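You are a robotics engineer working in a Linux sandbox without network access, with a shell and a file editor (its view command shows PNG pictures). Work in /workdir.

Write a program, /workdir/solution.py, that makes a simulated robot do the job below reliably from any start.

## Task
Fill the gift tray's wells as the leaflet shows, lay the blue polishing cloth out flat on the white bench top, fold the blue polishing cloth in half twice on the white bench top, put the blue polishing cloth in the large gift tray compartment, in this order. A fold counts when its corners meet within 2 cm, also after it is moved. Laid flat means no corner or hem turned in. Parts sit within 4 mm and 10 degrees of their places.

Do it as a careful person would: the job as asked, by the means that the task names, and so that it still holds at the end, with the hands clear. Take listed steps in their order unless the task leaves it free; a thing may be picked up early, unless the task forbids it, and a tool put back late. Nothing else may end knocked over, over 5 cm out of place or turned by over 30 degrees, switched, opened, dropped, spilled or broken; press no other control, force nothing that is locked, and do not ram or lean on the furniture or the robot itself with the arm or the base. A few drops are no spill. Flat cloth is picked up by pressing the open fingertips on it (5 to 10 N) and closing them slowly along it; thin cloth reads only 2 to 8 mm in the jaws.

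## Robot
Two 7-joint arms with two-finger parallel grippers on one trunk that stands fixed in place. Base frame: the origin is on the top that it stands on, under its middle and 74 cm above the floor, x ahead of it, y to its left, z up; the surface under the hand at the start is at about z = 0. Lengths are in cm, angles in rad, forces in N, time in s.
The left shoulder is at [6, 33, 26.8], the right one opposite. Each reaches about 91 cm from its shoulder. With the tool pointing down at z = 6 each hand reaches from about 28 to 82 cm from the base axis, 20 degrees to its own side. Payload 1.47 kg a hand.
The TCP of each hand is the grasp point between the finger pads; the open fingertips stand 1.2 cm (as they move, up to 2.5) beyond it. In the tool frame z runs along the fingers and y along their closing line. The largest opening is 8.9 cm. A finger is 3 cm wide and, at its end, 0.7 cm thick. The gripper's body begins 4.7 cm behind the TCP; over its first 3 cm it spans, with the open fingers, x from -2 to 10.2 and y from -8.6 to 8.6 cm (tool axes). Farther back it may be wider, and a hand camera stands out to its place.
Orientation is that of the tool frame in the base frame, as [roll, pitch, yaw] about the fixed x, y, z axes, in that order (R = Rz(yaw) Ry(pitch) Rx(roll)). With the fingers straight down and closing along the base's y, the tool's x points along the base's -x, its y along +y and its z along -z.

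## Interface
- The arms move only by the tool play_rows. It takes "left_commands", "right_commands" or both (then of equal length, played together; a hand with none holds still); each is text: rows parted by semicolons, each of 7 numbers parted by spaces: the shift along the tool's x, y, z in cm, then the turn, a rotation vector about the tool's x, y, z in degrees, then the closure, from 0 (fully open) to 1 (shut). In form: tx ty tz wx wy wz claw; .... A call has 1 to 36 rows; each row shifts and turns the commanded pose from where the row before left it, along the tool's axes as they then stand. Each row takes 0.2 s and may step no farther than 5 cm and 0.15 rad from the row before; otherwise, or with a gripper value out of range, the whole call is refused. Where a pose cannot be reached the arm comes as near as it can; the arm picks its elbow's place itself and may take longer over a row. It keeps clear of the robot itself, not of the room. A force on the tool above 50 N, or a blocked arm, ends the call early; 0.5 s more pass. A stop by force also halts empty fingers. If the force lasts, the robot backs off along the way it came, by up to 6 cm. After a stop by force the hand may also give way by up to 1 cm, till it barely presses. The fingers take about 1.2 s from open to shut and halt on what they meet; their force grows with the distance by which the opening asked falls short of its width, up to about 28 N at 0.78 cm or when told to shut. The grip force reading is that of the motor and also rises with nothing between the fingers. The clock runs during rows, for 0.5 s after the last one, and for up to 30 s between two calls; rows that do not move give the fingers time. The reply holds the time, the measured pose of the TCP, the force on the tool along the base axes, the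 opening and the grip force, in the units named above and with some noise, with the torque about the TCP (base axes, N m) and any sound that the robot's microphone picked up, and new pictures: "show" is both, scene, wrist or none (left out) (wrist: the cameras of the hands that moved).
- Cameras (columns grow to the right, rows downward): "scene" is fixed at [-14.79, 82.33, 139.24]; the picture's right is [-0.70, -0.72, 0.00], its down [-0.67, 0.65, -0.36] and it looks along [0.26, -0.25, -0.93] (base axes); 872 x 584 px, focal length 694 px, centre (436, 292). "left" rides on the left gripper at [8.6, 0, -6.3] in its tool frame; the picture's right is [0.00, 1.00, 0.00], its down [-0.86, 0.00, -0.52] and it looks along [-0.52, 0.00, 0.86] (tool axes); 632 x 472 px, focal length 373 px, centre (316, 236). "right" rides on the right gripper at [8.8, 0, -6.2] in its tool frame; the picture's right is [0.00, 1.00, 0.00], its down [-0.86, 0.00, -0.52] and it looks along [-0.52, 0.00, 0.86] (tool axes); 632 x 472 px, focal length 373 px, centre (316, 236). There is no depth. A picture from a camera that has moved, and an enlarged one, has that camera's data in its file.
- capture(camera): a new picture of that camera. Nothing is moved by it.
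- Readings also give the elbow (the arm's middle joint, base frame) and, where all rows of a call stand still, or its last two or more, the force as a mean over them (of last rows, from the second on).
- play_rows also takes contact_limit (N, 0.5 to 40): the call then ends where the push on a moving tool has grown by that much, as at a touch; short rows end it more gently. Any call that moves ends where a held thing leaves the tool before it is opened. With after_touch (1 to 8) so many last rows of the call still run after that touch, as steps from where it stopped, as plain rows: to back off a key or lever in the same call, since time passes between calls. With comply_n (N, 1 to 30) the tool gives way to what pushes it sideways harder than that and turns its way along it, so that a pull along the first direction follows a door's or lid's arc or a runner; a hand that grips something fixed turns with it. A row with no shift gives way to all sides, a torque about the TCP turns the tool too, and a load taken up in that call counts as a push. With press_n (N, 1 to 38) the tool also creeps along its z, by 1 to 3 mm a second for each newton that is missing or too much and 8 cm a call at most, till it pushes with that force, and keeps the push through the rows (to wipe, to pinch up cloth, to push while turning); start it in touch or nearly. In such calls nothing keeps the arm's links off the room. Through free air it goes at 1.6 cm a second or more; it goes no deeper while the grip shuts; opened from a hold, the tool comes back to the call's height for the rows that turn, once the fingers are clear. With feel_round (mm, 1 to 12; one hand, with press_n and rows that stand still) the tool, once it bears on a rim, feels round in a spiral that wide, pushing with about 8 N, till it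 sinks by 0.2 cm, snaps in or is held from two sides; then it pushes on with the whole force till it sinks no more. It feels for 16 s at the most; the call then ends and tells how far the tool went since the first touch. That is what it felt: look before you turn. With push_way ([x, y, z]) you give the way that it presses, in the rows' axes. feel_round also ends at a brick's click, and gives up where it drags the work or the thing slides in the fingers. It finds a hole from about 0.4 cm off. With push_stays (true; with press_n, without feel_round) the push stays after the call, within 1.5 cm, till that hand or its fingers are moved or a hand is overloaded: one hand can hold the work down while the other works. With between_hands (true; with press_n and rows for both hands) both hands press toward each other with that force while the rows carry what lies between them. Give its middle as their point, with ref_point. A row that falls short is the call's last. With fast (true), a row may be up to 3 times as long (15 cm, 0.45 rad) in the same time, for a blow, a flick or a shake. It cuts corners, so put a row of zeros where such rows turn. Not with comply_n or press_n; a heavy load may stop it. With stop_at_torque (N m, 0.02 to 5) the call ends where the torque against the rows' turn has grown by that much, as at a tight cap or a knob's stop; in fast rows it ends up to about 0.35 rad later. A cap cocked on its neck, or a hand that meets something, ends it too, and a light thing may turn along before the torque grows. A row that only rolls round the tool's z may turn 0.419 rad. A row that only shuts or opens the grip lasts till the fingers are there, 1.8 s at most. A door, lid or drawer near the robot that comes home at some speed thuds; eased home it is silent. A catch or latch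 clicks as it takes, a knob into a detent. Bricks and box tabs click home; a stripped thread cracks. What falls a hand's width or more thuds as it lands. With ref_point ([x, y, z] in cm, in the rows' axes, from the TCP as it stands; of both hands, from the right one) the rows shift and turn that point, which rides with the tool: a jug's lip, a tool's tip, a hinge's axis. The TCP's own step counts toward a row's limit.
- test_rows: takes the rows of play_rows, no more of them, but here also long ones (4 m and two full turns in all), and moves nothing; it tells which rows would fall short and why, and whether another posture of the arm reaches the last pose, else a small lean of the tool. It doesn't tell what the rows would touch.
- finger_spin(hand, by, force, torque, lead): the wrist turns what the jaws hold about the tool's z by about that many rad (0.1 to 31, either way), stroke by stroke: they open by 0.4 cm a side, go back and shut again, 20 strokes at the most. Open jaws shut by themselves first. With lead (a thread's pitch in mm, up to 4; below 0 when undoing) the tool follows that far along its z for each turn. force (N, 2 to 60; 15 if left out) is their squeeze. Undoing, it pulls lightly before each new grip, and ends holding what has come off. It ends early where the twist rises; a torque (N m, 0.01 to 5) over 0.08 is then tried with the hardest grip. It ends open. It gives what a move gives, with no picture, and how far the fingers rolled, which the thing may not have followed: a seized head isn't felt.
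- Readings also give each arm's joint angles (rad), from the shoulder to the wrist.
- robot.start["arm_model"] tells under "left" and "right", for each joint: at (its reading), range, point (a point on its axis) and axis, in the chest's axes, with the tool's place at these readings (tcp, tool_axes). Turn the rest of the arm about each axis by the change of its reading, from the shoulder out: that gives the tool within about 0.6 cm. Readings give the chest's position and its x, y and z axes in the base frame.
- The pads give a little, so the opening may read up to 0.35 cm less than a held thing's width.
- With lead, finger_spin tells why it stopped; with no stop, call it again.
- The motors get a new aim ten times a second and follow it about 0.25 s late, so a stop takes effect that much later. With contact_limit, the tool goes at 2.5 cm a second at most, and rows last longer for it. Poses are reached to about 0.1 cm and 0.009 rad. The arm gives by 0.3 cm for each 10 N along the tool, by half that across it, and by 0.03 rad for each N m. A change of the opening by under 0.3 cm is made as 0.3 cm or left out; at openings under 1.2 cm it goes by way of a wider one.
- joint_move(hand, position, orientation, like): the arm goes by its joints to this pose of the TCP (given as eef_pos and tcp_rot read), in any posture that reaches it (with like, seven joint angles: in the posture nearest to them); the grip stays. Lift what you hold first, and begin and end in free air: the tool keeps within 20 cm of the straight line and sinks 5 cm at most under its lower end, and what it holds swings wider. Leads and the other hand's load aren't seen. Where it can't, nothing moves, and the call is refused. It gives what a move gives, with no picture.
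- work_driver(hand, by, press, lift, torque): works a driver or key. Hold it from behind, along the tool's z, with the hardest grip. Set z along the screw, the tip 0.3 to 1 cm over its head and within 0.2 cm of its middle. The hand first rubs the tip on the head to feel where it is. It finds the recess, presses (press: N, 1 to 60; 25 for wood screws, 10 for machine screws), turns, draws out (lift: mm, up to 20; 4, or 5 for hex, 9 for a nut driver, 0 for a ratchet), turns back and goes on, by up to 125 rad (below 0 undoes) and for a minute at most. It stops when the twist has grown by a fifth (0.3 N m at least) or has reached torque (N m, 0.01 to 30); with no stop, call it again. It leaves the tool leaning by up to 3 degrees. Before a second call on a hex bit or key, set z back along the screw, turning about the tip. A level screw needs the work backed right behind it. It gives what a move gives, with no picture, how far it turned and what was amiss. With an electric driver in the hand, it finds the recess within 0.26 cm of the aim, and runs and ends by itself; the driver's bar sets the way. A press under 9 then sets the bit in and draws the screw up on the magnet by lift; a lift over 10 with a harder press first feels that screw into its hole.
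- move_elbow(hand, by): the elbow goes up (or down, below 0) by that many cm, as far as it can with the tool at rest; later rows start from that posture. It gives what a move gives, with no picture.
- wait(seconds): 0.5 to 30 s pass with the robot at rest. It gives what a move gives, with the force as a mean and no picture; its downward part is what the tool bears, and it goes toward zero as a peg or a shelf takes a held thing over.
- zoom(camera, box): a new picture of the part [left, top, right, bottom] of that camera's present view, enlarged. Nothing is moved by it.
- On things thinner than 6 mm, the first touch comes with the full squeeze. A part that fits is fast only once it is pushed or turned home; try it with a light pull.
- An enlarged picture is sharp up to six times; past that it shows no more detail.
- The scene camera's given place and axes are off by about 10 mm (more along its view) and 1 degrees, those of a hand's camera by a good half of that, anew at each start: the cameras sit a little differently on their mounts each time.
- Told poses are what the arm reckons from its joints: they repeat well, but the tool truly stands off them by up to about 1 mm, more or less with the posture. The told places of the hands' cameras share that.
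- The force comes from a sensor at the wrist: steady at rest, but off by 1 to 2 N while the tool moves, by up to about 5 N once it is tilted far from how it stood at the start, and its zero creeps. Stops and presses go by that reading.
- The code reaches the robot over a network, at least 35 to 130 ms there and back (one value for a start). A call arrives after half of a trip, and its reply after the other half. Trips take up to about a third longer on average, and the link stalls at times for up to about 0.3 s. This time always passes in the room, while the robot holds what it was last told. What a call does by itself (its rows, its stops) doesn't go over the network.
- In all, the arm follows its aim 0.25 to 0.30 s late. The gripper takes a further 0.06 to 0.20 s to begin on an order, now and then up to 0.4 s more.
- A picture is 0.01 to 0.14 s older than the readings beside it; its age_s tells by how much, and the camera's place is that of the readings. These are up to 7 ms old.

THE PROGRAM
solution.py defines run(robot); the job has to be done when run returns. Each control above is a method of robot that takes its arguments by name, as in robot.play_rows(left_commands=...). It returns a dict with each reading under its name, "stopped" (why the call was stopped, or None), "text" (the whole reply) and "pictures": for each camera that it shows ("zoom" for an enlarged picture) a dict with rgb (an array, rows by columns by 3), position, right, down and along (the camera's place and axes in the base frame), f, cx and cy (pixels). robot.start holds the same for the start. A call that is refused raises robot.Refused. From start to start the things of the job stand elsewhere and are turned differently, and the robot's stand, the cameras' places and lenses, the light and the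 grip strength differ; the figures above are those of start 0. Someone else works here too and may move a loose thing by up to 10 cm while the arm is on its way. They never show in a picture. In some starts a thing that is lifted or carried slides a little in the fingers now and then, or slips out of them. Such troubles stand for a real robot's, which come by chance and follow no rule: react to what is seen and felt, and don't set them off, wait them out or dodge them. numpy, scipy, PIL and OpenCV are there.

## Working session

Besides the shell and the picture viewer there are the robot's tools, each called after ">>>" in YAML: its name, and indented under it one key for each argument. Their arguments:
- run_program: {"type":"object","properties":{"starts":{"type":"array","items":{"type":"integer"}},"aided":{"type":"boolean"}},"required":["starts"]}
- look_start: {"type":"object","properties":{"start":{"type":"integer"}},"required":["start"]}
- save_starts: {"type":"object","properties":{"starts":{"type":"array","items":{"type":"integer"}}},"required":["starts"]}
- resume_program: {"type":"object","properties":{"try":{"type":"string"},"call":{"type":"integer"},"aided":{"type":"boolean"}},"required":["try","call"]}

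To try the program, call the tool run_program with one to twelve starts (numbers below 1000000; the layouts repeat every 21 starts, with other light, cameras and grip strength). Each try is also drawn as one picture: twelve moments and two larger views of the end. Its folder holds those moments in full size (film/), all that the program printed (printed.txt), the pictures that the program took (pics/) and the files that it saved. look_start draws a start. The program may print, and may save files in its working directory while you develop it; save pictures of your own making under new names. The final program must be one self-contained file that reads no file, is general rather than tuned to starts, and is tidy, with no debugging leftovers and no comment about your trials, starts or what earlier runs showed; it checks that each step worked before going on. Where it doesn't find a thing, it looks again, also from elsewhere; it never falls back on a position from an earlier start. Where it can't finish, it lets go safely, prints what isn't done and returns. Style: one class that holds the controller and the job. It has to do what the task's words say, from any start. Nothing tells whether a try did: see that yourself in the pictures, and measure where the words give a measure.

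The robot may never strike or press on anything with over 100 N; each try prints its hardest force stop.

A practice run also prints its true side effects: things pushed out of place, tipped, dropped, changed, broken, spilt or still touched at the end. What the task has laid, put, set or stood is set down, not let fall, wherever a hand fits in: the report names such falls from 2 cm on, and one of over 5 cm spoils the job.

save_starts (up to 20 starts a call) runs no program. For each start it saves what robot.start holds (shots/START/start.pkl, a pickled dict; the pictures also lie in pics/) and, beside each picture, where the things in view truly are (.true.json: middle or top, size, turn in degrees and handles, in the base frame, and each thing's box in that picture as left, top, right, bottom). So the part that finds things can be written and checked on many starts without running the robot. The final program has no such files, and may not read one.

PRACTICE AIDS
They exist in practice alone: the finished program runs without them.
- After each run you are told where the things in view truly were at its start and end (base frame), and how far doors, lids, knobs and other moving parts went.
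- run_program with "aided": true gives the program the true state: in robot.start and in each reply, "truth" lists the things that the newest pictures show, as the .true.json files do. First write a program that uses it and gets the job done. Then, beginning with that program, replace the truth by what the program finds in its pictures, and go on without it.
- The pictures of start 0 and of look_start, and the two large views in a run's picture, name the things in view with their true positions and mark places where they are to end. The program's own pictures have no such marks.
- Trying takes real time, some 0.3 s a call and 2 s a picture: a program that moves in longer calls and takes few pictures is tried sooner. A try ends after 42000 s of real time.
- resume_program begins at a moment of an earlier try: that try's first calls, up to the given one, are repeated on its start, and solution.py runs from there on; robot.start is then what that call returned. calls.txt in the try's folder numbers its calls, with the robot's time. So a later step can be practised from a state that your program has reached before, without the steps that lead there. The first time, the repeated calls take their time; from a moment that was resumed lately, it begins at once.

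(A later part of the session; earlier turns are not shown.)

```bash
cd /workdir; cat src/50_parts.py src/40_look.py
```

```text
    # ------------------------------------------------------------------ filling the wells

    def look_from(self, hand, poses, opening=OPEN):
        """Views from those of the poses that are free."""
        for pose in poses:
            if self.margin({hand: [pose, pose]}) > 0.5:
                self.travel(hand, pose, opening)
                yield self.look(hand)

    def best_way(self, hand, ways, width, ignore=(), costs=0.0, least=-0.3):
        """Of several ways, one that has room and needs little turning of the wrist."""
        margins = np.array([self.margin({hand: way}, width, ignore) for way in ways])
        turns = np.array([abs(way[0][3] - self.pose(hand)[3]) + 10 * length(way[0][4:]) for way in ways])
        best = np.argmax(np.minimum(margins, 1.2) - turns / 800 - costs - 99 * (margins < least))
        if margins[best] < least:
            raise RuntimeError(f"no room for the {hand} hand")
        return ways[best]

    def survey(self, nudge=(0.0, 0.0), opening=OPEN):
        """Look over the bench, and find the leaflet, the tray and the cloth."""
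        poses = [shifted(np.array(pose, float), nudge) for pose in SURVEY_POSES]
        views = list(self.look_from(LEFT, poses, opening))
        leaflet, tray = find_leaflet(views), find_tray(views)
        self.leaflet = self.leaflet if leaflet is None else leaflet
        if tray is not None and (self.tray is None or length((tray - self.tray) * [1, 1, 0.2]) > 1.5):
            self.tray = tray
        if len(self.filled) < len(WELLS):
            self.clutter["cloth"] = max((heap_cylinders(view, view.blue > 0.15, 6.5) for view in views), key=len)
        return views

    def find_bearings(self):
        """Learn where everything stands, and how the left camera sits."""
        self.go_home(RIGHT)
        view = self.look(RIGHT)
        self.clutter["laundry"] = heap_cylinders(view, view.yellow > 0.2, 12.0)
        for nudge in NUDGES:
            views = self.survey(nudge)
            if self.tray is None or self.leaflet is None:
                continue
            wells = self.on_tray([9.6, 0.0])
            sides = [pose_at(wells + 1.5 * toward(yaw), z, yaw) for yaw, z in [(0, 10), (-90, 13), (-250, 13), (-180, 10)]]
            views += self.look_from(LEFT, sides)
            if self.calibrate(views):
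                for view in views:
                    self.take_stock(view)
                return
        raise RuntimeError("the tray and its leaflet weren't found")

    def seek(self, kind):
        """A loose part of this kind; where none is known, look for it anew, from other places each time."""
        fallen = []
        for nudge in [None, *NUDGES, *NUDGES]:
            if fallen:
                self.topple_ring(fallen[0])
                self.go_home(LEFT)
            if nudge is not None:
                views = self.survey(nudge)
                self.loose = []
                for view in views:
                    self.take_stock(view)
                fallen = [xy for view in views if kind == "ring" for xy in self.green_spots(view)]
            for part in self.loose:
                if part.kind == kind:
                    return part
        raise RuntimeError(f"no upright {kind} was found")

    def topple_ring(self, xy):
        """Lay flat a ring that has fallen onto its rim: grip it by its faces, and tilt it past its balance."""
        thickness, stops = PARTS["ring"].height, [(0, 5, 0), (0, 2, 0), (0, 3, 0), (0, 3.2, 1), (0, 2.6, 1), (4.5, 6, 1)]
        for turn in (0, 90, 30, 120, 60, 150):
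            ways = [[tip_pose(xy + out * side, z, yaw, 48 * side if tilted else lean, thickness) for out, z, tilted in stops]
                    for yaw in self.yaws_for(xy, turn)[::2] for side in toward([turn - 90, turn + 90]) for lean in [(0, 0), (-14, 5)]]
            with suppress(RuntimeError):
                above, low, *tilting, away = self.best_way(LEFT, ways, OPEN)
                self.travel(LEFT, above, OPEN)
                self.lower(LEFT, low[2], 3, 0.5)
                self.grip(LEFT, thickness - 0.9, 5)
                if abs(self.width(LEFT) - thickness) < 0.4:
                    self.move(LEFT, *tilting, step=1.0)
                    self.grip(LEFT, thickness + 1.5, 3)
                    return self.move(LEFT, away, step=0.6)
                self.grip(LEFT, OPEN)
                self.move(LEFT, above)

    def yaws_for(self, xy, turn):
        """The yaws at which the left hand can take a round part, or a square one with this heading."""
        yaws = np.arange(0, 360, 15) if turn is None else turn + np.arange(0, 360, 90)
        return [self.unwound(LEFT, pose_at(xy, 0, yaw))[3] for yaw in yaws]

    def way_onto(self, part, opening):
        """From where the camera sees the part well, down to the grasp; askew only where there is no other room."""
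        shape = PARTS[part.kind]

        def way(yaw, beyond, lean, last):
            return [tip_pose(part.xy + ahead * toward(yaw), part.floor + GRASP_HEIGHT + up, yaw, np.multiply(share, lean), shape.width)
                    for ahead, up, share in [(beyond, CARRY_LIFT, 1), (0, CARRY_LIFT, 1), (0, 1.5, max(last, 0.7)), (0, 0, last)]]

        yaws, outward = self.yaws_for(part.xy, part.turn), unit(part.xy - SHOULDER[LEFT][:2])
        square = [way(yaw, beyond, lean, 0) for yaw in yaws
                  for beyond, lean in [(2, (0, 0)), (0, (0, -8)), (0, (-12, 5)), (0, (-25, 5))]]
        if part.turn is not None:
            yaws = yaws + self.yaws_for(part.xy, part.turn - 18) + self.yaws_for(part.xy, part.turn + 18)
        askew = [way(yaw, 0, lean, 0.7) for yaw in yaws for lean in (16 * outward, -16 * outward)]
        costs = np.repeat([0.0, 1.1], [len(square), len(askew)])
        return self.best_way(LEFT, square + askew, opening, ["tray"] * (part.floor > 0), costs)

    def held_place(self, view, hold):
        """How far ahead of the fingers' middle the held part is, by its near edge; None if that isn't seen."""
        pose, shape, capped = self.pose(LEFT), PARTS[hold.kind], hold.kind == "phial"
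        z, radius = (shape.rest if capped else shape.profile)[0]
        ahead = np.arange(-1.0, 1.0, 0.01)
        strip = pose[:2] + turned(np.dstack(np.meshgrid(ahead - radius, np.linspace(-0.2, 0.2, 9))), pose[3])
        colour, level = part_colour(view, hold.kind)
        shade = sample(view, np.clip(colour / level, 0.5, 1.2), at_height(strip, pose[2] - hold.drop + z)).mean(0)
        rise = np.convolve(np.gradient(shade), np.bartlett(21), "same") * (-1 if capped else 1)
        first = np.argmax(rise > 0.6 * rise.max())
        return ahead[rise[:first + 25].argmax()] if rise.max() > 0.15 else None

    def approach(self, kind, opening):
        """Go above a part of this kind and see it from there. Gives the part and the way down, if it is still there."""
        known = self.seek(kind)
        self.loose = [part for part in self.loose if part is not known]
        way = np.array(self.way_onto(known, opening))
        self.travel(LEFT, way[0], opening)
        for part in self.take_stock(self.look(LEFT)):
            turn = wrap(part.turn - known.turn, 90) if part.kind == kind == "brooch" else 0.0
            if part.kind == kind and length(part.xy - known.xy) < 0.6 and abs(turn) < 6:
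                return part, way[1:] + pose_at(part.xy - known.xy, 0, turn)
        return None, None

    def pick_up(self, kind):
        """Grip a part of this kind and lift it. Gives how it is held, or None if that didn't work."""
        width = PARTS[kind].width
        part, way = self.approach(kind, width + 1.5)
        if part is None:
            return None
        self.move(LEFT, way[0])
        if not self.play({LEFT: self.steps(way, 0.5, 4)}, contact_limit=4):
            self.move(LEFT, way[-1])
            self.grip(LEFT, width - 0.9, 3)
            view, pose = self.look(LEFT), self.pose(LEFT)
            hold = SimpleNamespace(kind=kind, drop=pose[2] - part.floor, ahead=(part.xy - pose[:2]) @ toward(pose[3]),
                                   turn=None if part.turn is None else pose[3] - wrap(part.turn - self.tray[2], 90))
            hold.seen = self.held_place(view, hold)
            hold.leeway = 0.38 if part.floor > 0 else 0.2  # gold mirrors the tray's lining, which shifts the edge seen
            hold.square = (length(pose[4:]) < 2 and self.width(LEFT) < width + 0.1
                           and hold.seen is not None and abs(hold.seen - hold.ahead) < 0.6)
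            if self.width(LEFT) > width - 0.5:
                self.loose = [other for other in self.loose if other is not part]
                self.load[LEFT] = [[7, *(width / 2 - 0.5) * toward(angle), hold.drop - 0.5, 0.5] for angle in range(0, 360, 60)]
                if not self.play({LEFT: self.steps(way[::-1], 1.5, 5)}):
                    return hold
        self.load[LEFT] = []
        self.grip(LEFT, width + 1.5)
        self.move(LEFT, way[0], step=1.5)
        return None

    def carry(self, goal):
        """Travel with a part in the left hand. Tells whether it is still there."""
        width = self.width(LEFT)
        stopped = self.play({LEFT: self.steps([self.pose(LEFT), *self.route(LEFT, goal, width)], 3.0)})
        return not stopped and self.width(LEFT) > width - 0.4

    def lower(self, hand, z, force, step=0.2):
        """Go down to the height z. Tells whether the hand touched something on the way."""
        pose = self.pose(hand)
        return self.play({hand: self.steps([pose, raised(pose, z)], step)}, contact_limit=force)

    def let_go(self, hold):
        self.load[LEFT] = []
        self.grip(LEFT, PARTS[hold.kind].width + 0.5)
        self.move(LEFT, raised(self.pose(LEFT), max(self.pose(LEFT)[2], hold.drop + CARRY_LIFT + 0.5)), step=1.5)

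    def set_aside(self, hold):
        """Stand a badly held part in the empty compartment, to take it anew from there."""
        place = self.on_tray(COMPARTMENT + [2.0, 0.0])
        if self.carry(self.unwound(LEFT, pose_at(place, hold.drop + CARRY_LIFT, self.pose(LEFT)[3]))):
            self.lower(LEFT, hold.drop + TRAY_FLOOR - 0.2, 3, 0.3)

    def insert(self, well, hold):
        """Lower the held part into its well, feeling for the opening if it meets the rim."""
        yaw, seat = self.pose(LEFT)[3], hold.drop + TRAY_FLOOR
        if hold.turn is not None:
            yaw += wrap(self.tray[2] - yaw, 90)
        for miss in [(0, 0), *(0.13 * toward(np.array([0, 180, 60, 240, 120, 300])))]:
            over = pose_at(self.on_tray(well.xy) + turned(np.subtract(miss, [hold.ahead, 0]), yaw), hold.drop + FOAM_TOP + 0.4, yaw)
            self.move(LEFT, raised(over, max(over[2], self.pose(LEFT)[2])), over, step=1.2)
            self.move(LEFT, over)
            self.lower(LEFT, seat - 0.3, 2.5, 0.12)
            if self.pose(LEFT)[2] < seat + 0.6:
                if self.pose(LEFT)[2] > seat + 0.15:
                    self.lower(LEFT, seat - 0.1, 5, 0.1)
                return True
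            self.move(LEFT, over)
        self.move(LEFT, raised(over, hold.drop + CARRY_LIFT))
        return False

    def has_slid(self, view, hold):
        place = self.held_place(view, hold)
        return place is None or abs(place - hold.seen) > hold.leeway

    def deliver(self, well, hold):
        """Carry the held part to its well and seat it, or else set it down safely."""
        for _ in range(3 if hold.square else 0):
            xy = self.on_tray(well.xy)
            yaws = self.yaws_for(xy, None if hold.turn is None else self.tray[2])
            ways = [[pose_at(xy + ahead * toward(yaw), hold.drop + up, yaw)
                     for ahead, up in [(2.5, CARRY_LIFT), (0, CARRY_LIFT), (0, TRAY_FLOOR)]] for yaw in yaws]
            twists = 0 if hold.turn is None else abs(wrap(np.array(yaws) - hold.turn))
            lookout = self.best_way(LEFT, ways, self.width(LEFT) + 0.6, ["tray"], twists / 300)[0]
            if not self.carry(lookout):
                break
            view = self.look(LEFT)
            if self.track_tray(view, well):
                if not self.has_slid(view, hold) and self.insert(well, hold):
                    self.let_go(hold)
                    self.move(LEFT, raised(lookout, 11.0))
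                    return
                break
            self.survey(opening=None)
        if self.width(LEFT) > PARTS[hold.kind].width - 0.6:
            self.set_aside(hold)
        self.let_go(hold)

    def fill_wells(self):
        for index, well in enumerate(WELLS):
            for _ in range(8):
                if index in self.filled:
                    break
                self.go_home(LEFT)
                hold = self.pick_up(well.kind)
                if hold:
                    self.deliver(well, hold)
                    self.take_stock(self.look(LEFT))
            if index not in self.filled:
                raise RuntimeError(f"the {well.kind} couldn't be seated")

    # ------------------------------------------------------------------ seeing

    def view_of(self, hand, picture):
        """A picture's camera, its colour contrasts and the pixels that the fingers leave clear."""
        image = cv2.GaussianBlur(picture["rgb"].astype(np.float32), (0, 0), 0.8)
        grey = image.min(2)
        white = self.white.setdefault(hand, np.median(image[grey > np.percentile(grey, 60)], 0))
        r, g, b = (image * white.mean() / white).transpose(2, 0, 1)
        view = SimpleNamespace(
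            origin=np.array(picture["position"]), axes=np.array([picture[key] for key in ("right", "down", "along")]).T,
            focal=picture["f"], centre=np.array([picture["cx"], picture["cy"]]), mount=self.mount[hand],
            red=contrast(r, g), yellow=contrast(g, b), blue=contrast(b, r), light=g / np.percentile(grey, 85))
        pose, half, tip = self.pose(hand), self.width(hand) / 2, fingertip(self.width(hand))
        fingers = np.zeros(grey.shape, np.uint8)
        for side in (-1, 1):
            box = [[x, side * (half + y), tip - z] for x in (-1.7, 1.7) for y, z in [(-0.3, -0.3), (1.2, -0.3), (-0.3, 7), (3.5, 6)]]
            corners = to_pixels(view, pose[:3] + box @ axes_of(pose).T)
            cv2.fillConvexPoly(fingers, cv2.convexHull(corners.astype(np.int32)), 1)
        view.clear = fingers == 0
        return view

    def look(self, hand):
        self.rest()
        return self.view_of(hand, self.robot.capture(camera=hand)["pictures"][hand])

    def calibrate(self, views):
        """Find how the left camera sits on its mount, and the tray, from the wells seen from all sides."""
        sightings = well_sightings(views, self.tray, WELLS)
        if len({id(view) for view, _, _ in sightings}) < 4:
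            return False
        fit = robust_fit(lambda x: np.r_[well_errors(sightings, x[:3], x[3:]), 0.05 * x[3:]], np.r_[self.tray, np.zeros(7)])
        if np.percentile(abs(fit.fun), 80) > 0.1:
            return False
        self.tray, self.mount[LEFT][:] = fit.x[:3], fit.x[3:]
        return True

    def track_tray(self, view, well):
        """Set the tray's place right by an empty well. Tells whether that was seen about where it should be."""
        sightings = well_sightings([view], self.tray, [well])
        if not sightings:
            return False
        fit = robust_fit(lambda xy: well_errors(sightings, np.r_[xy, self.tray[2]]), self.tray[:2])
        if np.percentile(abs(fit.fun), 80) > 0.1 or length(fit.x - self.tray[:2]) > 1.5:
            return False
        self.tray[:2] = fit.x
        return True

    def floor_at(self, xy):
        """The height that a part at this place stands on."""
        local = turned(xy - self.tray[:2], -self.tray[2])
        return TRAY_FLOOR if (abs(local) < TRAY_HALF).all() else 0.0

    def in_sight(self, view, xy):
        """Whether this is a place on the bench that neither the leaflet nor the room hides from the view."""
        return xy[0] > FRONT_EDGE_X and self.room_distance(np.linspace([*xy, 2.2], view.origin, 30)).min() > 0.3

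    def green_spots(self, view):
        """The places on the bare bench at which a view shows a ring's green band."""
        bands = [to_level(view, pixels, 2.5) for pixels in outlines(view, np.minimum(-view.red, view.yellow), 0.12, convex=True)]
        spots = [band.mean(0) for band in bands if 4 < area(band) < 25]
        return [xy for xy in spots if self.in_sight(view, xy) and self.floor_at(xy) == 0]

    def parts_in(self, view, kinds):
        """The upright parts of these kinds that a view shows, on the bench or the tray."""
        found = []
        for kind in kinds:
            shape = PARTS[kind]
            for pixels in outlines(view, *part_colour(view, kind), convex=kind != "phial"):
                flat = to_level(view, pixels, 2.2)
                xy = flat.mean(0)
                if not (self.in_sight(view, xy) and 0.12 < area(flat) / shape.width ** 2 < 2.0 and stands_out(view, kind, pixels)):
                    continue
                z = self.floor_at(xy)
                fit = robust_fit(lambda place: part_errors(view, shape, pixels, place, z), xy)
                error = np.percentile(abs(fit.fun), 75)
                if error < 0.13 + 0.001 * length([*xy, 2.2] - view.origin):
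                    turn = brooch_heading(view, fit.x, z) if kind == "brooch" else None
                    found.append(SimpleNamespace(kind=kind, xy=fit.x, floor=z, turn=turn))
        return found

    def take_stock(self, view):
        """Note the parts in view as seated or loose. Gives the loose ones."""
        fresh = []
        for part in self.parts_in(view, {well.kind for index, well in enumerate(WELLS) if index not in self.filled}):
            seats = {index for index, well in enumerate(WELLS)
                     if well.kind == part.kind and length(self.on_tray(well.xy) - part.xy) < 0.45}
            self.filled |= seats
            if all(length(self.on_tray(WELLS[index].xy) - part.xy) > 2.0 for index in self.filled):
                fresh.append(part)
        # A glint of gold on a larger part can pass for a thimble.
        larger = [part for part in fresh + self.loose if part.kind != "thimble"]
        fresh = [part for part in fresh if part.kind != "thimble" or all(length(part.xy - other.xy) > 2.4 for other in larger)]
        self.loose = fresh + [old for old in self.loose if all(length(old.xy - new.xy) > 2.0 for new in fresh)]
        return fresh
```

```bash
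cd /workdir; cat src/10_geom.py src/20_vis.py
```

```text
def unit(v):
    v = np.asarray(v, float)
    return v / np.maximum(np.linalg.norm(v, axis=-1, keepdims=True), 1e-9)


def length(v):
    return np.linalg.norm(v, axis=-1)


def heading(v):
    v = np.asarray(v, float)
    return np.degrees(np.arctan2(v[..., 1], v[..., 0]))


def toward(angle):
    return np.stack([np.cos(np.radians(angle)), np.sin(np.radians(angle))], -1)


def wrap(angle, period=360.0):
    return (angle + period / 2) % period - period / 2


def turned(points, angle):
    return np.asarray(points, float) @ np.array([toward(angle), toward(angle + 90)])


def pose_at(xy, z, yaw, lean=(0.0, 0.0)):
    return np.array([xy[0], xy[1], z, yaw, lean[0], lean[1]], float)


def raised(pose, z):
    return pose_at(pose, z, pose[3], pose[4:])


def axes_of(poses):
    """The tool's axes (as columns) for one pose or an array of them."""
    poses = np.asarray(poses, float)
    zero = np.zeros_like(poses[..., 0])
    lean = Rotation.from_rotvec(np.stack([-poses[..., 5], poses[..., 4], zero], -1), degrees=True)
    spin = Rotation.from_rotvec(np.stack([zero, zero, poses[..., 3]], -1), degrees=True)
    return (lean * spin).as_matrix() * [-1.0, 1.0, -1.0]


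def pose_of(position, axes):
    up = -axes[:, 2]
    lean = unit(up[:2]) * np.degrees(np.arctan2(length(up[:2]), up[2]))
    spin = axes_of(pose_at(position, 0, 0, lean)).T @ axes
    return pose_at(position, position[2], -heading(spin[:, 0]), lean)


def fingertip(width):
    """How far the fingertips stand beyond the TCP at this opening."""
    return np.sqrt(5.5 ** 2 - (width / 2 - 0.8) ** 2) - 2.94


def tip_pose(xy, z, yaw, lean=(0.0, 0.0), width=0.2):
    """The pose that has the middle of the fingertips at this place."""
    pose = pose_at(xy, z, yaw, lean)
    pose[:3] -= fingertip(width) * axes_of(pose)[:, 2]
    return pose


def shifted(pose, xy=(0.0, 0.0), z=0.0):
    return pose + pose_at(xy, z, 0.0)


def box_distance(points, low, high):
    """Signed distance to an axis-parallel box."""
    beyond = np.maximum(np.asarray(low) - points, points - np.asarray(high))
    return length(np.maximum(beyond, 0)) + np.minimum(beyond.max(-1), 0)


def link_frames(hand, joints):
    """The origin and the axes of each link and, last, of the tool."""
    origin, frame = SHOULDER[hand], np.eye(3)
    origins, frames = [], []
    for index, (offset, angle) in enumerate(zip(LINKS, np.r_[joints * JOINT_SENSE[hand], np.pi])):
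        c, s = np.cos(angle), np.sin(angle)
        origin = origin + frame @ offset
        frame = frame @ ([[c, 0, s], [0, 1, 0], [-s, 0, c]] if index in (1, 3, 5) else [[c, -s, 0], [s, c, 0], [0, 0, 1]])
        origins.append(origin)
        frames.append(frame)
    return np.array(origins), np.array(frames)


def sweep(hand, joints, poses, width, load):
    """Foresee the arm on its way through the poses, turning its joints as little as it can.

    Gives the spheres that cover it at each pose, and how much room its joints have left.
    """
    tip, half = fingertip(width), width / 2
    spheres = ARM_SPHERES + load
    for side in (-1, 1):
        spheres += [[7, x, side * (half + 0.3), tip - 0.5, 0.5] for x in (-1.1, 0, 1.1)]
        spheres += [[7, x, side * (half + 0.5), tip - 2.2, 0.8] for x in (-0.8, 0.8)]
        spheres += [[7, 0, side * (half + 0.9), tip - 4.4, 1.6], [7, 0, side * (half + 2.2), tip - 7, 2.0]]
    spheres = np.array(spheres) * [1, 1, JOINT_SENSE[hand][0], 1, 1]
    link = spheres[:, 0].astype(int)
    joints = np.array(joints)
    origins, frames = link_frames(hand, joints)
    centres, room = [], []
    for pose, axes in zip(poses, axes_of(poses)):
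        for _ in range(4):
            hinges = frames[range(7), :, [2, 1, 2, 1, 2, 1, 2]] * JOINT_SENSE[hand][:, None]
            jacobian = np.c_[np.cross(hinges, origins[7] - origins[:7]), 20 * hinges].T
            error = np.r_[pose[:3] - origins[7], 10 * np.cross(frames[7].T, axes.T).sum(0)]
            joints += jacobian.T @ np.linalg.solve(jacobian @ jacobian.T + 0.5 * np.eye(6), error)
            origins, frames = link_frames(hand, joints)
            short = length(pose[:3] - origins[7])
            if short < 0.2:
                break
        centres.append(origins[link] + np.einsum("nij,nj->ni", frames[link], spheres[:, 1:4]))
        room.append(-short if short > 0.5 else 12 * min(*(joints - JOINT_RANGE[0]), *(JOINT_RANGE[1] - joints)))
    return SimpleNamespace(centres=np.array(centres), radii=spheres[:, 4], room=np.array(room), joints=joints)


def lean_to_reach(xy):
    """How the left wrist has to lean outward for the fingers to reach a place near the arm's own foot."""
    out = xy - SHOULDER[LEFT][:2]
    return np.interp(length(out), [13, 24], [28, 0]) * unit(out)


def in_lane(along, across=0.0):
    return LANE[:2] + turned([along, across], LANE[2])


def contrast(a, b):
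    """How far one colour channel outweighs another, damped in the dark."""
    return (a - b) / np.maximum(a + b + 8, 40)


def camera_of(view, mount):
    """A hand camera's origin, axes and focal length, set right by how it sits on its mount."""
    axes = view.axes @ Rotation.from_rotvec(mount[3:6], degrees=True).as_matrix()
    return view.origin + view.axes @ mount[:3], axes, view.focal * (1 + mount[6] / 100)


def to_pixels(view, points):
    origin, axes, focal = camera_of(view, view.mount)
    local = (points - origin) @ axes
    return view.centre + focal * local[..., :2] / np.maximum(local[..., 2:], 0.1)


def to_level(view, pixels, z, mount=None):
    """Where the pixels' rays pass the height z, or each of several heights."""
    origin, axes, focal = camera_of(view, view.mount if mount is None else mount)
    rays = np.c_[(pixels - view.centre) / focal, np.ones(len(pixels))] @ axes.T
    slopes = rays[:, :2] / np.minimum(rays[:, 2:], -0.05)
    return origin[:2] + np.multiply.outer(z - origin[2], slopes)


def sample(view, image, points):
    """The image's values at a two-dimensional array of points; 0 out of view."""
    pixels = to_pixels(view, points).astype(np.float32) - 0.5
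    return cv2.remap(image.astype(np.float32), np.clip(pixels, -9, 9999), None, cv2.INTER_LINEAR)


def under(image, pixels):
    return image[pixels[..., 1].astype(int), pixels[..., 0].astype(int)]


def at_height(xy, z):
    return np.concatenate([xy, np.broadcast_to(z, np.shape(xy)[:-1])[..., None]], -1)


def resampled(polygon, count):
    """Evenly spaced points round a closed polygon."""
    ring = np.vstack([polygon, polygon[:1]])
    along = np.r_[0, np.cumsum(length(np.diff(ring, axis=0)))]
    marks = np.linspace(0, along[-1], count, endpoint=False)
    return np.stack([np.interp(marks, along, coordinate) for coordinate in ring.T], -1)


def outlines(view, strength, level, convex=False):
    """The outline, in pixels, of each patch that is stronger than the level and wholly in view."""
    fine = np.uint8(cv2.resize(strength, None, fx=3, fy=3) > level)
    for contour in cv2.findContours(fine, cv2.RETR_LIST, cv2.CHAIN_APPROX_NONE)[0]:
        inside = contour.min() > 3 and (contour < np.array(fine.shape[::-1]) - 4).all()
        if inside and cv2.contourArea(contour, oriented=True) < -400:
            yield (resampled((cv2.convexHull(contour) if convex else contour)[:, 0], 48) + 0.5) / 3


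def area(points):
    return cv2.contourArea(np.float32(points))


def robust_fit(errors, guess):
    """Least squares that stray points can't pull aside."""
    change = np.zeros(len(guess))
    for scale in (0.5, 0.08):
        fit = least_squares(lambda x: errors(guess + x), change, loss="cauchy", f_scale=scale, max_nfev=40)
        change = fit.x
    return SimpleNamespace(x=guess + change, fun=fit.fun)


def grid(low, high, step):
    return np.stack(np.meshgrid(*map(np.arange, low, high + step / 2, step)), -1).reshape(-1, len(step))


def best_match(images, points, weights, low, high):
    """The [x, y, heading] at which a thing's weighted points best suit the views' images, and how well."""
    def rated(poses):
        flat = poses[:, None, :2] + points[:, :1] * toward(poses[:, 2:]) + points[:, 1:2] * toward(poses[:, 2:] + 90)
        seen = np.zeros((len(poses), *weights.shape))
        for view, image in images:
            seen += sample(view, image, at_height(flat, points[:, 2]))
        return np.clip(seen, -1, 1).reshape(len(poses), -1) @ weights.ravel() / abs(weights).sum()

    step = np.array([2.5, 2.5, 10.0])
    poses = grid(low, high, step)
    for kept in (20, 10, 3, 3):
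        step = step / 2
        poses = (poses[np.argsort(-rated(poses))[:kept], None] + grid(-2 * step, 2 * step, step)).reshape(-1, 3)
    scores = rated(poses)
    return poses[scores > scores.max() - 1e-3].mean(0), scores.max()


def border(corners, shift):
    """Points along a polygon's sides, shifted outward."""
    ends = np.roll(corners, 1, 0)
    normals = unit(turned(ends - corners, 90))
    normals *= np.sign(((corners - corners.mean(0)) * normals).sum(1))[:, None]
    return (np.linspace(corners, ends, 8)[1:-1] + shift * normals).reshape(-1, 2)


def darkness(view):
    return np.where(view.light < 0.33, 1.0, -1.0) * view.clear


def find_leaflet(views):
    shifts = (-2.2, -0.7, 0.7, 2.2)
    face = np.vstack([border(drawing, shift) for shift in shifts for drawing in LEAFLET_DRAWINGS])
    points = face[:, :1] * [0, 1, 0] + face[:, 1:] * LEAFLET_SLOPE
    weights = np.repeat(-np.sign(shifts), len(points) // len(shifts))
    pose, score = best_match([(view, darkness(view)) for view in views], points, weights, [28, 30, -30], [56, 95, 30])
    return pose if score > 0.5 else None


def find_tray(views):
    """Roughly where the tray is: a dark oblong on the white top, red at the compartment's end."""
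    shifts = (-2.5, -0.8, 1.2, 3.0)
    flat = np.vstack([border(TRAY_HALF * [[1, 1], [1, -1], [-1, -1], [-1, 1]], shift) for shift in shifts])
    dark = np.repeat(-np.sign(shifts), len(flat) // len(shifts))
    weights = np.c_[dark, (dark > 0) * np.sign(3.0 - flat[:, 0]) / 2]
    images = [(view, np.dstack([darkness(view), np.sign(view.red - 0.15) * view.clear])) for view in views]
    pose, score = best_match(images, at_height(flat, FOAM_TOP), weights, [8, 40, -90], [45, 95, 90])
    return pose if score > 0.5 else None


def well_sightings(views, tray, wells):
    """Pair the red floors that the views show with the wells of a tray that lies about there."""
    sightings = []
    for view in views:
        for pixels in outlines(view, view.red, 0.11):
            inside = (pixels + pixels.mean(0)) / 2
            if np.median(under(view.red, inside)) > 0.42 or np.median(under(view.yellow, inside)) > 0.08:
                continue
            light = under(view.light * view.clear, pixels)
            local = turned(to_level(view, pixels, 1.0) - tray[:2], -tray[2])
            for well in wells:
                if length(local.mean(0) - well.xy) < 2.8 and 1.3 < area(local) / well.half ** 2 < 4.2:
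                    sightings.append((view, well, pixels[light > 0.55 * np.percentile(light, 85)]))
    return sightings


def well_errors(sightings, tray, mount=None):
    """How far each sighted outline lies from its well's rim or, where that hides nothing, its foot."""
    errors = []
    for view, well, pixels in sightings:
        local = turned(to_level(view, pixels, np.array([TRAY_FLOOR, FOAM_TOP]), mount) - tray[:2], -tray[2]) - well.xy
        errors.append((abs(local).max(-1) if well.kind == "brooch" else length(local)).max(0) - well.half)
    return np.concatenate(errors)


def part_colour(view, kind):
    """How strongly each pixel has this part's colour, and the strength at which the part begins."""
    if kind in ("brooch", "pot"):
        return view.red - np.maximum(view.yellow, -3 * view.yellow), 0.26
    if kind == "phial":
        return np.minimum(view.blue, 4 * (view.red - view.yellow) + 0.12), 0.14
    return np.minimum(view.yellow, 4 * view.red + 0.15), 0.18


def part_errors(view, part, pixels, xy, floor):
    """How far an outline lies from that of an upright part.

    Its foot, where the colour fades, counts less; over the dark tray the colour bleeds outward.
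    """
    bleed = (floor > 0) * 1.7 * length(view.origin - [*xy, 2.0]) / view.focal

    def distance(profile):
        levels = np.linspace(*profile, 12)
        gaps = length(to_level(view, pixels, floor + levels[:, 0]) - xy) - levels[:, 1:]
        return gaps.min(0), levels[gaps.argmin(0), 0]

    errors, z = distance(np.add(part.profile, [0, bleed]))
    errors = errors * np.where((z < 1.0) & (errors < 0), 0.3, 1.0)
    if part.rest:
        rest = distance(part.rest)[0]
        errors = np.where((abs(rest) < abs(errors)) & (abs(errors) > 0.3), rest, errors)
    return errors


def stands_out(view, kind, pixels):
    """Whether a patch is more than a shade within cloth or lining of a like colour."""
    halo = np.clip(1.35 * pixels - 0.35 * pixels.mean(0), 0, 2 * view.centre - 1)
    return np.median(under({"brooch": view.red, "phial": view.blue}.get(kind, view.yellow), halo)) < 0.13


def brooch_heading(view, xy, floor):
    """The heading at which all four sides of a square meet edges of the brooch's top."""
    angles = np.arange(0.0, 360.0, 0.5)
    out, along = toward(angles)[:, None], toward(angles + 90)[:, None] * np.linspace(-1.5, 1.5, 16)[:, None]
    shades = np.array([sample(view, view.light, at_height(xy + radius * out + along, floor + 2.1)).mean(1)
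                       for radius in np.arange(1.55, 2.1, 0.04)])
    edges = np.sqrt(abs(shades[2:] - shades[:-2]).max(0))
    return angles[edges.reshape(4, -1).sum(0).argmax()]


def top_view(view, image, middle, half, z, cell=0.2):
    """The image as seen from straight above at the height z, and the place of each of its cells."""
    marks = np.arange(-half, half, cell)
    places = middle + np.dstack(np.meshgrid(marks, marks))
    return sample(view, image, at_height(places, z)), places


def largest_patch(mask):
    count, labels, stats, _ = cv2.connectedComponentsWithStats(np.uint8(mask))
    return np.uint8(labels == 1 + stats[1:, cv2.CC_STAT_AREA].argmax()) if count > 1 else np.uint8(mask)


def heap_cylinders(view, mask, height):
    """Upright cylinders that cover a heap of cloth, which rises from its edges."""
    above, places = top_view(view, mask, view.origin[:2], 45, 1.0, 0.5)
    heap = largest_patch(cv2.morphologyEx(np.uint8(above > 0.5), cv2.MORPH_OPEN, np.ones((3, 3))))
    depth = 0.5 * cv2.distanceTransform(heap, cv2.DIST_L2, 3)[::4, ::4]
    if (depth > 0).sum() < 12:
        return []
    return [[*xy, 1.2, height * min(1.0, 0.1 + inward / 5)] for xy, inward in zip(places[::4, ::4][depth > 0], depth[depth > 0])]


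def cloth_cells(view):
    """Cell by cell of the bench: 1 where the view shows blue, -1 where it shows none, else 0."""
    return top_view(view, np.sign(view.blue - 0.15) * view.clear, [30.0, 42.0], 54, 0.3, 0.12)


def shape_of(mask, places):
    """A patch of cloth as it lies: its outline, its area and points all over it."""
    contour = max(cv2.findContours(mask, cv2.RETR_EXTERNAL, cv2.CHAIN_APPROX_NONE)[0], key=len)
    outline, points = under(places, contour[:, 0]), places[mask > 0]
    return SimpleNamespace(outline=outline, points=points, middle=points.mean(0), area=area(outline))


def tip_of(cloth, reach):
    """The outline's point of greatest reach, and the heading from there into the cloth."""
    xy = cloth.outline[reach.argmax()]
    return SimpleNamespace(xy=xy, inward=heading(cloth.points[length(cloth.points - xy) < 5.0].mean(0) - xy))


def corners_of(cloth, about=LANE[2]):
    """The cloth's four outermost tips: far left, far right, near right, near left."""
    turn = about + wrap(cv2.minAreaRect(np.float32(cloth.outline))[2] - about, 90)
    return [tip_of(cloth, cloth.outline @ toward(turn + angle)) for angle in (45, -45, -135, 135)]


def frame_of(cloth, about=LANE[2]):
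    """The quadrilateral along the cloth's four sides, and how far the outline strays from it."""
    tips, lines = np.array([tip.xy for tip in corners_of(cloth, about)]), []
    for a, b in zip(tips, np.roll(tips, -1, 0)):
        side = cloth.outline[length(cloth.outline - np.linspace(a, b, 25)[3:-3, None]).argmin(1)]
        dx, dy, x, y = cv2.fitLine(np.float32(side), cv2.DIST_L1, 0, 0.01, 0.01).ravel()
        lines.append([dy, -dx, dx * y - dy * x])
    meetings = np.cross(lines, np.roll(lines, 1, 0))
    corners = meetings[:, :2] / (meetings[:, 2:] + 1e-9)
    gaps = length(cloth.outline - np.vstack([corners, resampled(corners, 200)])[:, None])
    return SimpleNamespace(corners=corners, tips=tips, middle=corners.mean(0), sides=length(corners - np.roll(corners, -1, 0)),
                           heading=heading([1, 1, -1, -1] @ corners), skew=np.ptp(length(corners[:2] - corners[2:])),
                           stray=max(gaps.min(0).max(), gaps.min(1).max()))


def hem_flaws(cloth, turn):
    """Where the hem that lies this way is turned in, from its narrow end on: the places to reach, and what it lacks."""
    frame = frame_of(cloth)
    way = frame.heading + turn
    along, across = turned(cloth.outline, -way).T
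    _, low, high, _ = np.sort(frame.corners @ toward(way + 90))
    stations = np.linspace(low + 2.2, high - 2.2, 5)
    ends = along[np.argsort(abs(across - stations[:, None]))[:, :16]]
    lacks, edges = CLOTH_SIDE - np.ptp(ends, axis=1), turned(np.c_[ends.max(1), stations], way)
    lacks *= lacks.min() + ends.max() - ends.max(1) > lacks / 2
    flaws = [SimpleNamespace(xy=edge + lack * toward(way), inward=way + 180, lack=lack) for lack, edge in zip(lacks, edges) if lack > 1.0]
    return flaws[::1 if lacks[0] < lacks[-1] else -1]


def corner_flaw(cloth, way, most=np.inf):
    """The place that the corner pointing this way should reach, and what it lacks: the blunter it is, the wider its end."""
    along, across = turned(cloth.points, -way).T
    end = along > along.max() - 2.0
    lack = min(end.mean() * cloth.area / 4 - 1, most)
    return SimpleNamespace(xy=turned([along.max() + lack, across[end].mean()], way), inward=way + 180, lack=lack)
```

```bash
cd /workdir; cat src/30_core.py; cat dev/dbg.py; cat dev/e39.py
```

```text
class GiftPacker:
    """The two-arm controller and the job. A step that can't go on raises RuntimeError."""

    def __init__(self, robot):
        self.robot = robot
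        self.now = dict(robot.start)
        self.opening = {hand: self.now[hand + "_width"] for hand in SHOULDER}
        self.mount = {hand: np.zeros(7) for hand in SHOULDER}
        self.load = {hand: [] for hand in SHOULDER}
        self.white = {}
        self.tray = None
        self.leaflet = None
        self.clutter = {}
        self.loose = []
        self.filled = set()
        self.done = 0
        self.tolerances = iter(FLAT_TOLERANCES)
        self.fold_grips = list(FOLD_GRIPS)
        self.random = np.random.default_rng(0)

    # ------------------------------------------------------------------ motion

    def pose(self, hand):
        """The measured pose, its yaw counted the way the last joint is wound."""
        axes = Rotation.from_euler("xyz", self.now[hand + "_tcp_rot"]).as_matrix()
        pose = pose_of(self.now[hand + "_eef_pos"], axes)
        spin = np.degrees(self.now[hand + "_joint angles"][6]) * (1 if hand == LEFT else -1)
        near = heading(pose[:2] - SHOULDER[hand][:2]) - 180 + spin
        pose[3] = near + wrap(pose[3] - near)
        return pose

    def width(self, hand):
        return self.now[hand + "_width"]

    def twist(self, hand):
        """How far the upper arm is twisted, in rad."""
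        return abs(self.now[hand + "_joint angles"][2])

    @staticmethod
    def unwound(hand, pose):
        """The same pose with the yaw that lies within the last joint's range."""
        middle = heading(pose[:2] - SHOULDER[hand][:2]) - 180
        return pose_at(pose, pose[2], middle + wrap(pose[3] - middle), pose[4:])

    @staticmethod
    def steps(waypoints, step=4.0, turn=7.5):
        """Poses along straight legs, the first left out. A waypoint may hold a pose per hand."""
        poses = []
        for a, b in zip(waypoints, waypoints[1:]):
            change = np.asarray(b) - a
            count = max(1, np.ceil(length(change[..., :3]).max() / step), np.ceil(length(change[..., 3:]).max() / turn))
            poses.extend(np.linspace(a, b, int(count) + 1)[1:])
        return np.array(poses)

    def room_distance(self, points):
        """Distance from points to the furniture, the robot's columns and the things on the bench."""
        flat = points[..., :2]
        gaps = [BACK_WALL_X - points[..., 0], SIDE_WALL_Y - points[..., 1], box_distance(points, *SILL) - 0.5,
                length(flat) - 4.5]
        girth = np.interp(points[..., 2], [2, 4, 7, 15], [6.8, 5.8, 5.8, 7.3])
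        gaps += [np.maximum(length(flat - shoulder[:2]) - girth, points[..., 2] - 30) for shoulder in SHOULDER.values()]
        if self.leaflet is not None:
            local = turned(flat - self.leaflet[:2], -self.leaflet[2])
            face = 0.454 * points[..., 2] - 0.891 * local[..., 0]
            beyond = np.stack([face, abs(local[..., 1]) - 21.0, points[..., 2] - 26.5], -1)
            gaps.append(box_distance(beyond, -1e3, 0) - 0.3)
        return np.min(gaps, 0)

    def clutter_distance(self, points, ignore=()):
        """Distance from points to the tray and to the loose things, each a set of upright cylinders."""
        gaps = [np.full(points.shape[:-1], 99.0)]
        if self.tray is not None and "tray" not in ignore:
            local = np.dstack([turned(points[..., :2] - self.tray[:2], -self.tray[2]), points[..., 2]])
            gaps.append(box_distance(local, [*-TRAY_HALF, -9], [*TRAY_HALF, TRAY_RIM]))
        upright = [(part.kind, part.xy, part.floor) for part in self.loose if "parts" not in ignore]
        upright += [(WELLS[index].kind, self.on_tray(WELLS[index].xy), TRAY_FLOOR) for index in self.filled]
        cylinders = [[*xy, PARTS[kind].width * (0.62 if kind == "brooch" else 0.5), floor + PARTS[kind].height]
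                     for kind, xy, floor in upright]
        cylinders += [row for name, rows in self.clutter.items() if name not in ignore for row in rows]
        if cylinders:
            x, y, radius, height = np.transpose(cylinders)
            low = points[..., 2] < height.max() + 8
            near = points[low][:, None]
            distance = np.maximum(length(near[..., :2] - np.c_[x, y]) - radius, near[..., 2] - height)
            gaps[0][low] = distance.min(1)
        return np.min(gaps, 0)

    def on_tray(self, local):
        return self.tray[:2] + turned(local, self.tray[2])

    def margins(self, paths, width=None, ignore=()):
        """The room that the arms have at each pose of their paths; below zero it can't be taken."""
        arms = {hand: sweep(hand, self.now[hand + "_joint angles"], paths.get(hand, [self.pose(hand)]),
                            width if width and hand in paths else self.width(hand), self.load[hand]) for hand in SHOULDER}
        left, right = arms.values()
        apart = length(left.centres[:, :, None] - right.centres[:, None]) - left.radii[:, None] - right.radii
        gaps = [apart.min((1, 2))]
        for arm in map(arms.get, paths):
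            distance = np.minimum(self.room_distance(arm.centres), self.clutter_distance(arm.centres, ignore))
            sill = (box_distance(arm.centres, *SILL) - arm.radii - 0.5).min(1)
            gaps += [arm.room, (distance - arm.radii).min(1), 3 * sill]
        return np.min(gaps, 0)

    def margin(self, ways, width=None, ignore=()):
        """The least room along each hand's waypoints, not counting the way to the first."""
        waypoints = np.stack(list(ways.values()), 1)
        lead = self.steps([np.array([self.pose(hand) for hand in ways]), waypoints[0]], 8.0, 25.0)
        poses = np.array([*lead, *self.steps(waypoints, 1.5)])
        return self.margins(dict(zip(ways, poses.swapaxes(0, 1))), width, ignore)[len(lead) - 1:].min()

    def play(self, paths, openings=None, **options):
        """Run the hands through equally many poses. Tells whether the rows were stopped."""
        rows = {}
        for hand, poses in paths.items():
            poses = np.vstack([self.pose(hand), poses])
            axes = axes_of(poses)
            shifts = np.einsum("nij,ni->nj", axes[:-1], np.diff(poses[:, :3], axis=0))
            turns = Rotation.from_matrix(axes[:-1].transpose(0, 2, 1) @ axes[1:]).as_rotvec(degrees=True)
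            asked = np.broadcast_to(self.opening[hand] if openings is None else openings, len(shifts))
            self.opening[hand] = asked[-1]
            table = np.c_[shifts, turns, np.clip(1 - asked / OPEN, 0, 1)]
            rows[hand + "_commands"] = [" ".join(f"{value:.4f}" for value in row) for row in table]
        for first in range(0, len(shifts), 36):
            commands = {key: ";".join(lines[first:first + 36]) for key, lines in rows.items()}
            self.now.update(self.robot.play_rows(**commands, **options))
            if self.now["stopped"]:
                return True
        return False

    def follow(self, paths, openings=None):
        """Play paths that should meet nothing, and check that the hands arrived. Cloth may drop off open fingers."""
        while self.play(paths, openings):
            if "left the tool" not in self.now["stopped"] or any(self.load[hand] or self.opening[hand] == 0 for hand in paths):
                raise RuntimeError(self.now["stopped"])
            passed = sum(length(np.array(poses) - self.pose(hand)) for hand, poses in paths.items()).argmin()
            paths = {hand: poses[passed:] for hand, poses in paths.items()}
        for hand, poses in paths.items():
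            if length(self.pose(hand)[:3] - poses[-1][:3]) > 1.5:
                raise RuntimeError(f"the {hand} hand fell short of its goal")

    def move(self, hand, *waypoints, step=3.0, opening=None):
        self.follow({hand: self.steps([self.pose(hand), *waypoints], step)}, opening)

    def grip(self, hand, opening, rows=1, **options):
        openings = np.linspace(self.opening[hand], opening, rows + 1)[1:]
        self.play({hand: np.tile(self.pose(hand), (rows, 1))}, openings, **options)

    def rest(self, seconds=0.5):
        self.now.update(self.robot.wait(seconds=seconds))

    def route(self, hand, goal, width, ignore=()):
        """Waypoints through free air: the plainest way if it is clear, else one bent until it is."""
        start, base = self.pose(hand), SHOULDER[hand][:2]

        def rated(vias):
            margins = self.margins({hand: self.steps([start, start, *vias, goal], 1.5)}, width, ignore)
            ramp = 0.12 * np.arange(len(margins)) - 0.4
            wanted = np.minimum(1.2, np.minimum(margins[0] + ramp, max(margins[-1], 0.3) + ramp[::-1]))
            return SimpleNamespace(vias=vias, lack=(np.maximum(wanted - margins, 0) ** 2).sum(),
                                   passable=margins.min() > min(-0.3, margins[0] - 0.2, max(margins[-1], -0.7) - 0.1))

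        bearing = (heading(start[:2] - base) + heading(goal[:2] - base)) / 2
        hub = base + 29.0 * toward(bearing) if hand == LEFT else [28.0, (start[1] + goal[1]) / 2]
        aside = turned(unit(goal[:2] - start[:2]), 90)
        plain = [[]] + [[shifted((start + goal) / 2, by * aside)] for by in (5, -5, 10, -10)]
        for z in sorted({max(start[2], goal[2], floor) for floor in (0.0, 10.5, 14.0, 22.0, 30.0)}):
            plain += [[raised(start, z), raised(goal, z)],
                      [raised(start, z), pose_at(hub, z, (start[3] + goal[3]) / 2), raised(goal, z)]]
        plain += [[raised(start, max(start[2], 12)), pose_at(hub, 18, (start[3] + goal[3]) / 2), raised(goal, max(goal[2], 12))]]
        best = None
        for option in map(rated, plain):
            if best is None or option.lack < best.lack:
                best = option
            if best.lack < 0.05:
                break
        for _ in range(400):
            if best.lack < 0.05:
                break
            vias = np.array(best.vias) if len(best.vias) else np.linspace(start, goal, 5)[1:-1]
            vias[self.random.integers(len(vias))] += self.random.normal(0, [2, 2, 2.5, 10, 6, 6]) * self.random.uniform(0.3, 1.5)
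            vias[:, 2] = np.maximum(vias[:, 2], min(start[2], goal[2]))
            best = min(best, rated(vias), key=lambda option: option.lack)
        if best.lack >= 0.05 and not best.passable:
            raise RuntimeError(f"no clear way for the {hand} hand")
        return [*best.vias, goal]

    def travel(self, hand, goal, opening=None, ignore=(), step=4.5):
        way = self.route(hand, goal, self.width(hand) if opening is None else opening, ignore)
        self.move(hand, *way, step=step, opening=opening)

    def go_home(self, hand):
        """Go to the waiting place and there undo the twist that the upper arm has gathered."""
        home = HOME[hand]
        if length(self.pose(hand) - home) > 1.5:
            self.travel(hand, home)
        if self.twist(hand) > 0.2:
            joints = [np.radians(heading(home[:2] - SHOULDER[hand][:2])) * JOINT_SENSE[hand][0], -0.3, 0.0, 2.3, 0.0, 1.1, 0.0]
            self.now.update(self.robot.joint_move(
                hand=hand, position=home[:3].tolist(), orientation=Rotation.from_matrix(axes_of(home)).as_euler("xyz").tolist(),
                like=sweep(hand, joints, np.tile(home, (3, 1)), OPEN, []).joints.tolist()))


import pickle as _pk, time as _tm, sys as _sys, traceback as _tb
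np.set_printoptions(precision=2, suppress=True, linewidth=200)
_log = open('log.txt', 'w')
def LOG(*a): print(*a, file=_log, flush=True)
class Spy:
    def __init__(s, robot):
        s.r = robot; s.start = robot.start; s.Refused = robot.Refused; s.n = 0; s.st = dict(robot.start); s.truth = robot.start.get('truth'); s.t0 = _tm.time(); s.job = None
    def __getattr__(s, name):
        f = getattr(s.r, name)
        def call(**k):
            who = '>'.join(x.name for x in _tb.extract_stack()[-7:-1] if x.name not in ('g', 'play', 'follow', 'run', '<module>', 'main', '_run_module_as_main', '_run_code', '<lambda>', '<listcomp>'))
            if _tm.time()-s.t0 > CAP: raise TimeoutError('cap')
            r = f(**k); s.n += 1
            s.truth = r.get('truth', s.truth)
            if name in ('capture', 'zoom'):
                pic = list(r['pictures'].values())[0]
                _pk.dump({**{a: b for a, b in pic.items() if a != 'rgb'}, 'cam': k['camera'], 'truth': s.truth, 'who': who, 'job': {a: b for a, b in vars(s.job).items() if a not in ('robot', 'now')} if s.job else None,
                          'png': cv2.imencode('.png', pic['rgb'])[1], 'st': {a: b for a, b in s.st.items() if a not in ('pictures', 'truth')}}, open(f'c{s.n:03d}.pkl', 'wb'))
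                LOG(f'#{s.n} cap {k["camera"]} {who}')
                if 'see_cloth' in who: s.cloth()
            else:
                s.st.update(r)
                hands = [h for h in ('left', 'right') if h+'_commands' in k or k.get('hand') == h]
                for h in hands:
                    LOG(f"#{s.n} [{_tm.time()-s.t0:.0f}s t={s.st['t']:.0f}] {who} {h[0]} {pose_of(s.st[h+'_eef_pos'], Rotation.from_euler('xyz', s.st[h+'_tcp_rot']).as_matrix())} z={s.st[h+'_eef_pos'][2]} F={np.array(s.st[h+'_contact_force'])} M={np.array(s.st[h+'_moment'])*100} w={s.st[h+"_width"]},g={s.st[h+'_grip_force']} q3,7={s.st[h+'_joint angles'][2]:.1f},{s.st[h+'_joint angles'][6]:.1f}")
                for h in hands if s.job else []:
                    a = sweep(h, s.st[h+'_joint angles'], [pose_of(s.st[h+'_eef_pos'], Rotation.from_euler('xyz', s.st[h+'_tcp_rot']).as_matrix())], 1, [])
                    d = (box_distance(a.centres, *SILL)-a.radii).min()
                    if d < 0.35: LOG('    !! NEAR SILL %.2f' % d, h, who[-30:])
                for l in r['text'].split('\n'):
                    if not l.startswith(('t:', 'left_', 'right_', 'chest', 'head pan', 'stops so', 'hardest', 'truth')) and ('joints allow' not in l or 'out of reach' in l) and 'push on the' not in l and 'as much as was asked' not in l: LOG('    !!', l.replace("out of reach, approached as far as the arm can", "OOR")[:250])
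            return r
        return call
    def things(s, name): return [t for t in s.truth or [] if name in t['name']]
    def cloth(s):
        for t in s.things('polishing cloth'): LOG('CLOTH', t['own_corners'], 'open', t['lies_open'], 'top', t['top_z']); return np.array(t['own_corners'])
def begin(robot):
    spy = Spy(robot); j = GiftPacker(spy); spy.job = j
    for h in SHOULDER:
        if robot.start[h+'_grip_force'] > 5: j.opening[h] = 0.0
    j.clutter['shirt'] = [(20, -8, 11, 11)]
    return spy, j
def trace(*names):
    def wrapm(name):
        f = getattr(GiftPacker, name)
        def g(*a, **k):
            r = f(*a, **k)
            def fmt(v):
                if isinstance(v, SimpleNamespace): return '{'+' '.join(f'{a}={fmt(b)}' for a, b in vars(v).items() if np.size(b) < 13)+'}'
                if isinstance(v, (list, tuple)): return '['+' '.join(map(fmt, v))+']'
                return f'{v:.2f}' if isinstance(v, (float, np.floating)) else str(v).replace('\n', '')
            LOG('   =', name, fmt(r), a[0].tray if name in ('track_tray', 'calibrate') else '')
            return r
        setattr(GiftPacker, name, g)
    for n in names: wrapm(n)
def guarded(f):
    def run(robot):
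        try: f(robot)
        except Exception as e: LOG('FAIL', _tb.format_exc()); print('FAIL', repr(e))
    return run
def snap(*names):
    def wrapm(name):
        f = getattr(GiftPacker, name)
        def g(j, hands, *a, **k):
            r = f(j, hands, *a, **k)
            for h in hands: j.robot.capture(camera=h)
            return r
        setattr(GiftPacker, name, g)
    for n in names: wrapm(n)
def watch(*names):
    play = GiftPacker.play
    def g(j, paths, *a, **k):
        r = play(j, paths, *a, **k); st = [x.name for x in _tb.extract_stack()]
        if any(all(p in st for p in n.split('>')) for n in names) and 'travel' not in st and 'touch_down' not in st:
            for h in paths: j.robot.capture(camera=h)
            j.robot.cloth()
        return r
    g.__code__ = g.__code__.replace(co_name='g'); GiftPacker.play = g
_fo = frame_of
def frame_of(cloth, *a):
    f = _fo(cloth, *a)
    if hasattr(cloth, 'told'): return f
    cloth.told = 1; LOG('FRAME area %.2f' % (cloth.area/28.7**2), 'mid', f.middle, 'h %.0f' % f.heading, 'sides', f.sides, 'skew %.1f stray %.1f' % (f.skew, f.stray), 'blunt', length(cloth.outline-f.corners[:,None]).min(1)); return f
class suppress:
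    def __init__(s, *e): s.e = e
    def __enter__(s): pass
    def __exit__(s, t, e, tb):
        if t and issubclass(t, s.e): return True
def short(j, f):
    C = j.robot.cloth(); out = []
    for c in f.corners:
        i = length(C[:,:2]-c).argmin(); out.append('c%d %.1f z%.1f' % (i, (c-C[i,:2]) @ unit(c-f.middle), C[i,2]))
    LOG('SHORT', ' | '.join(out))
class RuntimeError(RuntimeError):
    def __init__(s, *a): super().__init__(*a); LOG('    !! RAISE', *a, '>'.join(x.name for x in _tb.extract_stack()[-6:-1] if x.name != 'g'))
_sm = GiftPacker.stroke_out
def _smooth(j, h, flaw): LOG('SMOOTH %d %.1f' % (round(wrap(flaw.inward+180-LANE[2])/45)*45, flaw.lack)); _sm(j, h, flaw)
GiftPacker.stroke_out = _smooth
_sc = GiftPacker.see_corner
def _seec(j, c):
    r = _sc(j, c); C = j.robot.cloth(); t = ''
    if C is not None: i = length(C[:,:2]-r.xy).argmin(); d = turned(C[i,:2]-r.xy, -r.inward); t = 'c%d in %.1f lat %.1f z %.1f' % (i, *d, C[i,2])
    LOG('CORNER %d lack %.2f h %.1f' % (round(wrap(c.inward+180-LANE[2])/45)*45, r.lack, r.height), t); return r
GiftPacker.see_corner = _seec
_uc = GiftPacker.uncurl
def _unc(j, c): LOG('UNCURL'); _uc(j, c)
GiftPacker.uncurl = _unc
_ft = find_tray
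def find_tray(v): r = _ft(v); LOG('TRAY', r); return r
CAP = 6000
_fw = GiftPacker.fill_wells
GiftPacker.fill_wells = lambda j: (_fw(j), LOG('FILLED', j.filled))
_fl = GiftPacker.fold_lengthwise
GiftPacker.fold_lengthwise = lambda j, f: (short(j, f), _fl(j, f))
_pat = GiftPacker.pat
def closeup(j, places):
    _pat(j, places)
    with suppress(RuntimeError):
        j.travel(LEFT, pose_at(places[-1] + [0, 0], 11, -90), OPEN); j.look(LEFT)
GiftPacker.pat = closeup
@guarded
def run(robot):
    s, j = begin(robot); j.clutter = {}
    trace('hang', 'bite'); watch('fold_lengthwise>steer', 'fold_across>slip_off', 'fold_across>steer', 'lay_in_tray>move')
    j.work(); print('DONE')
```

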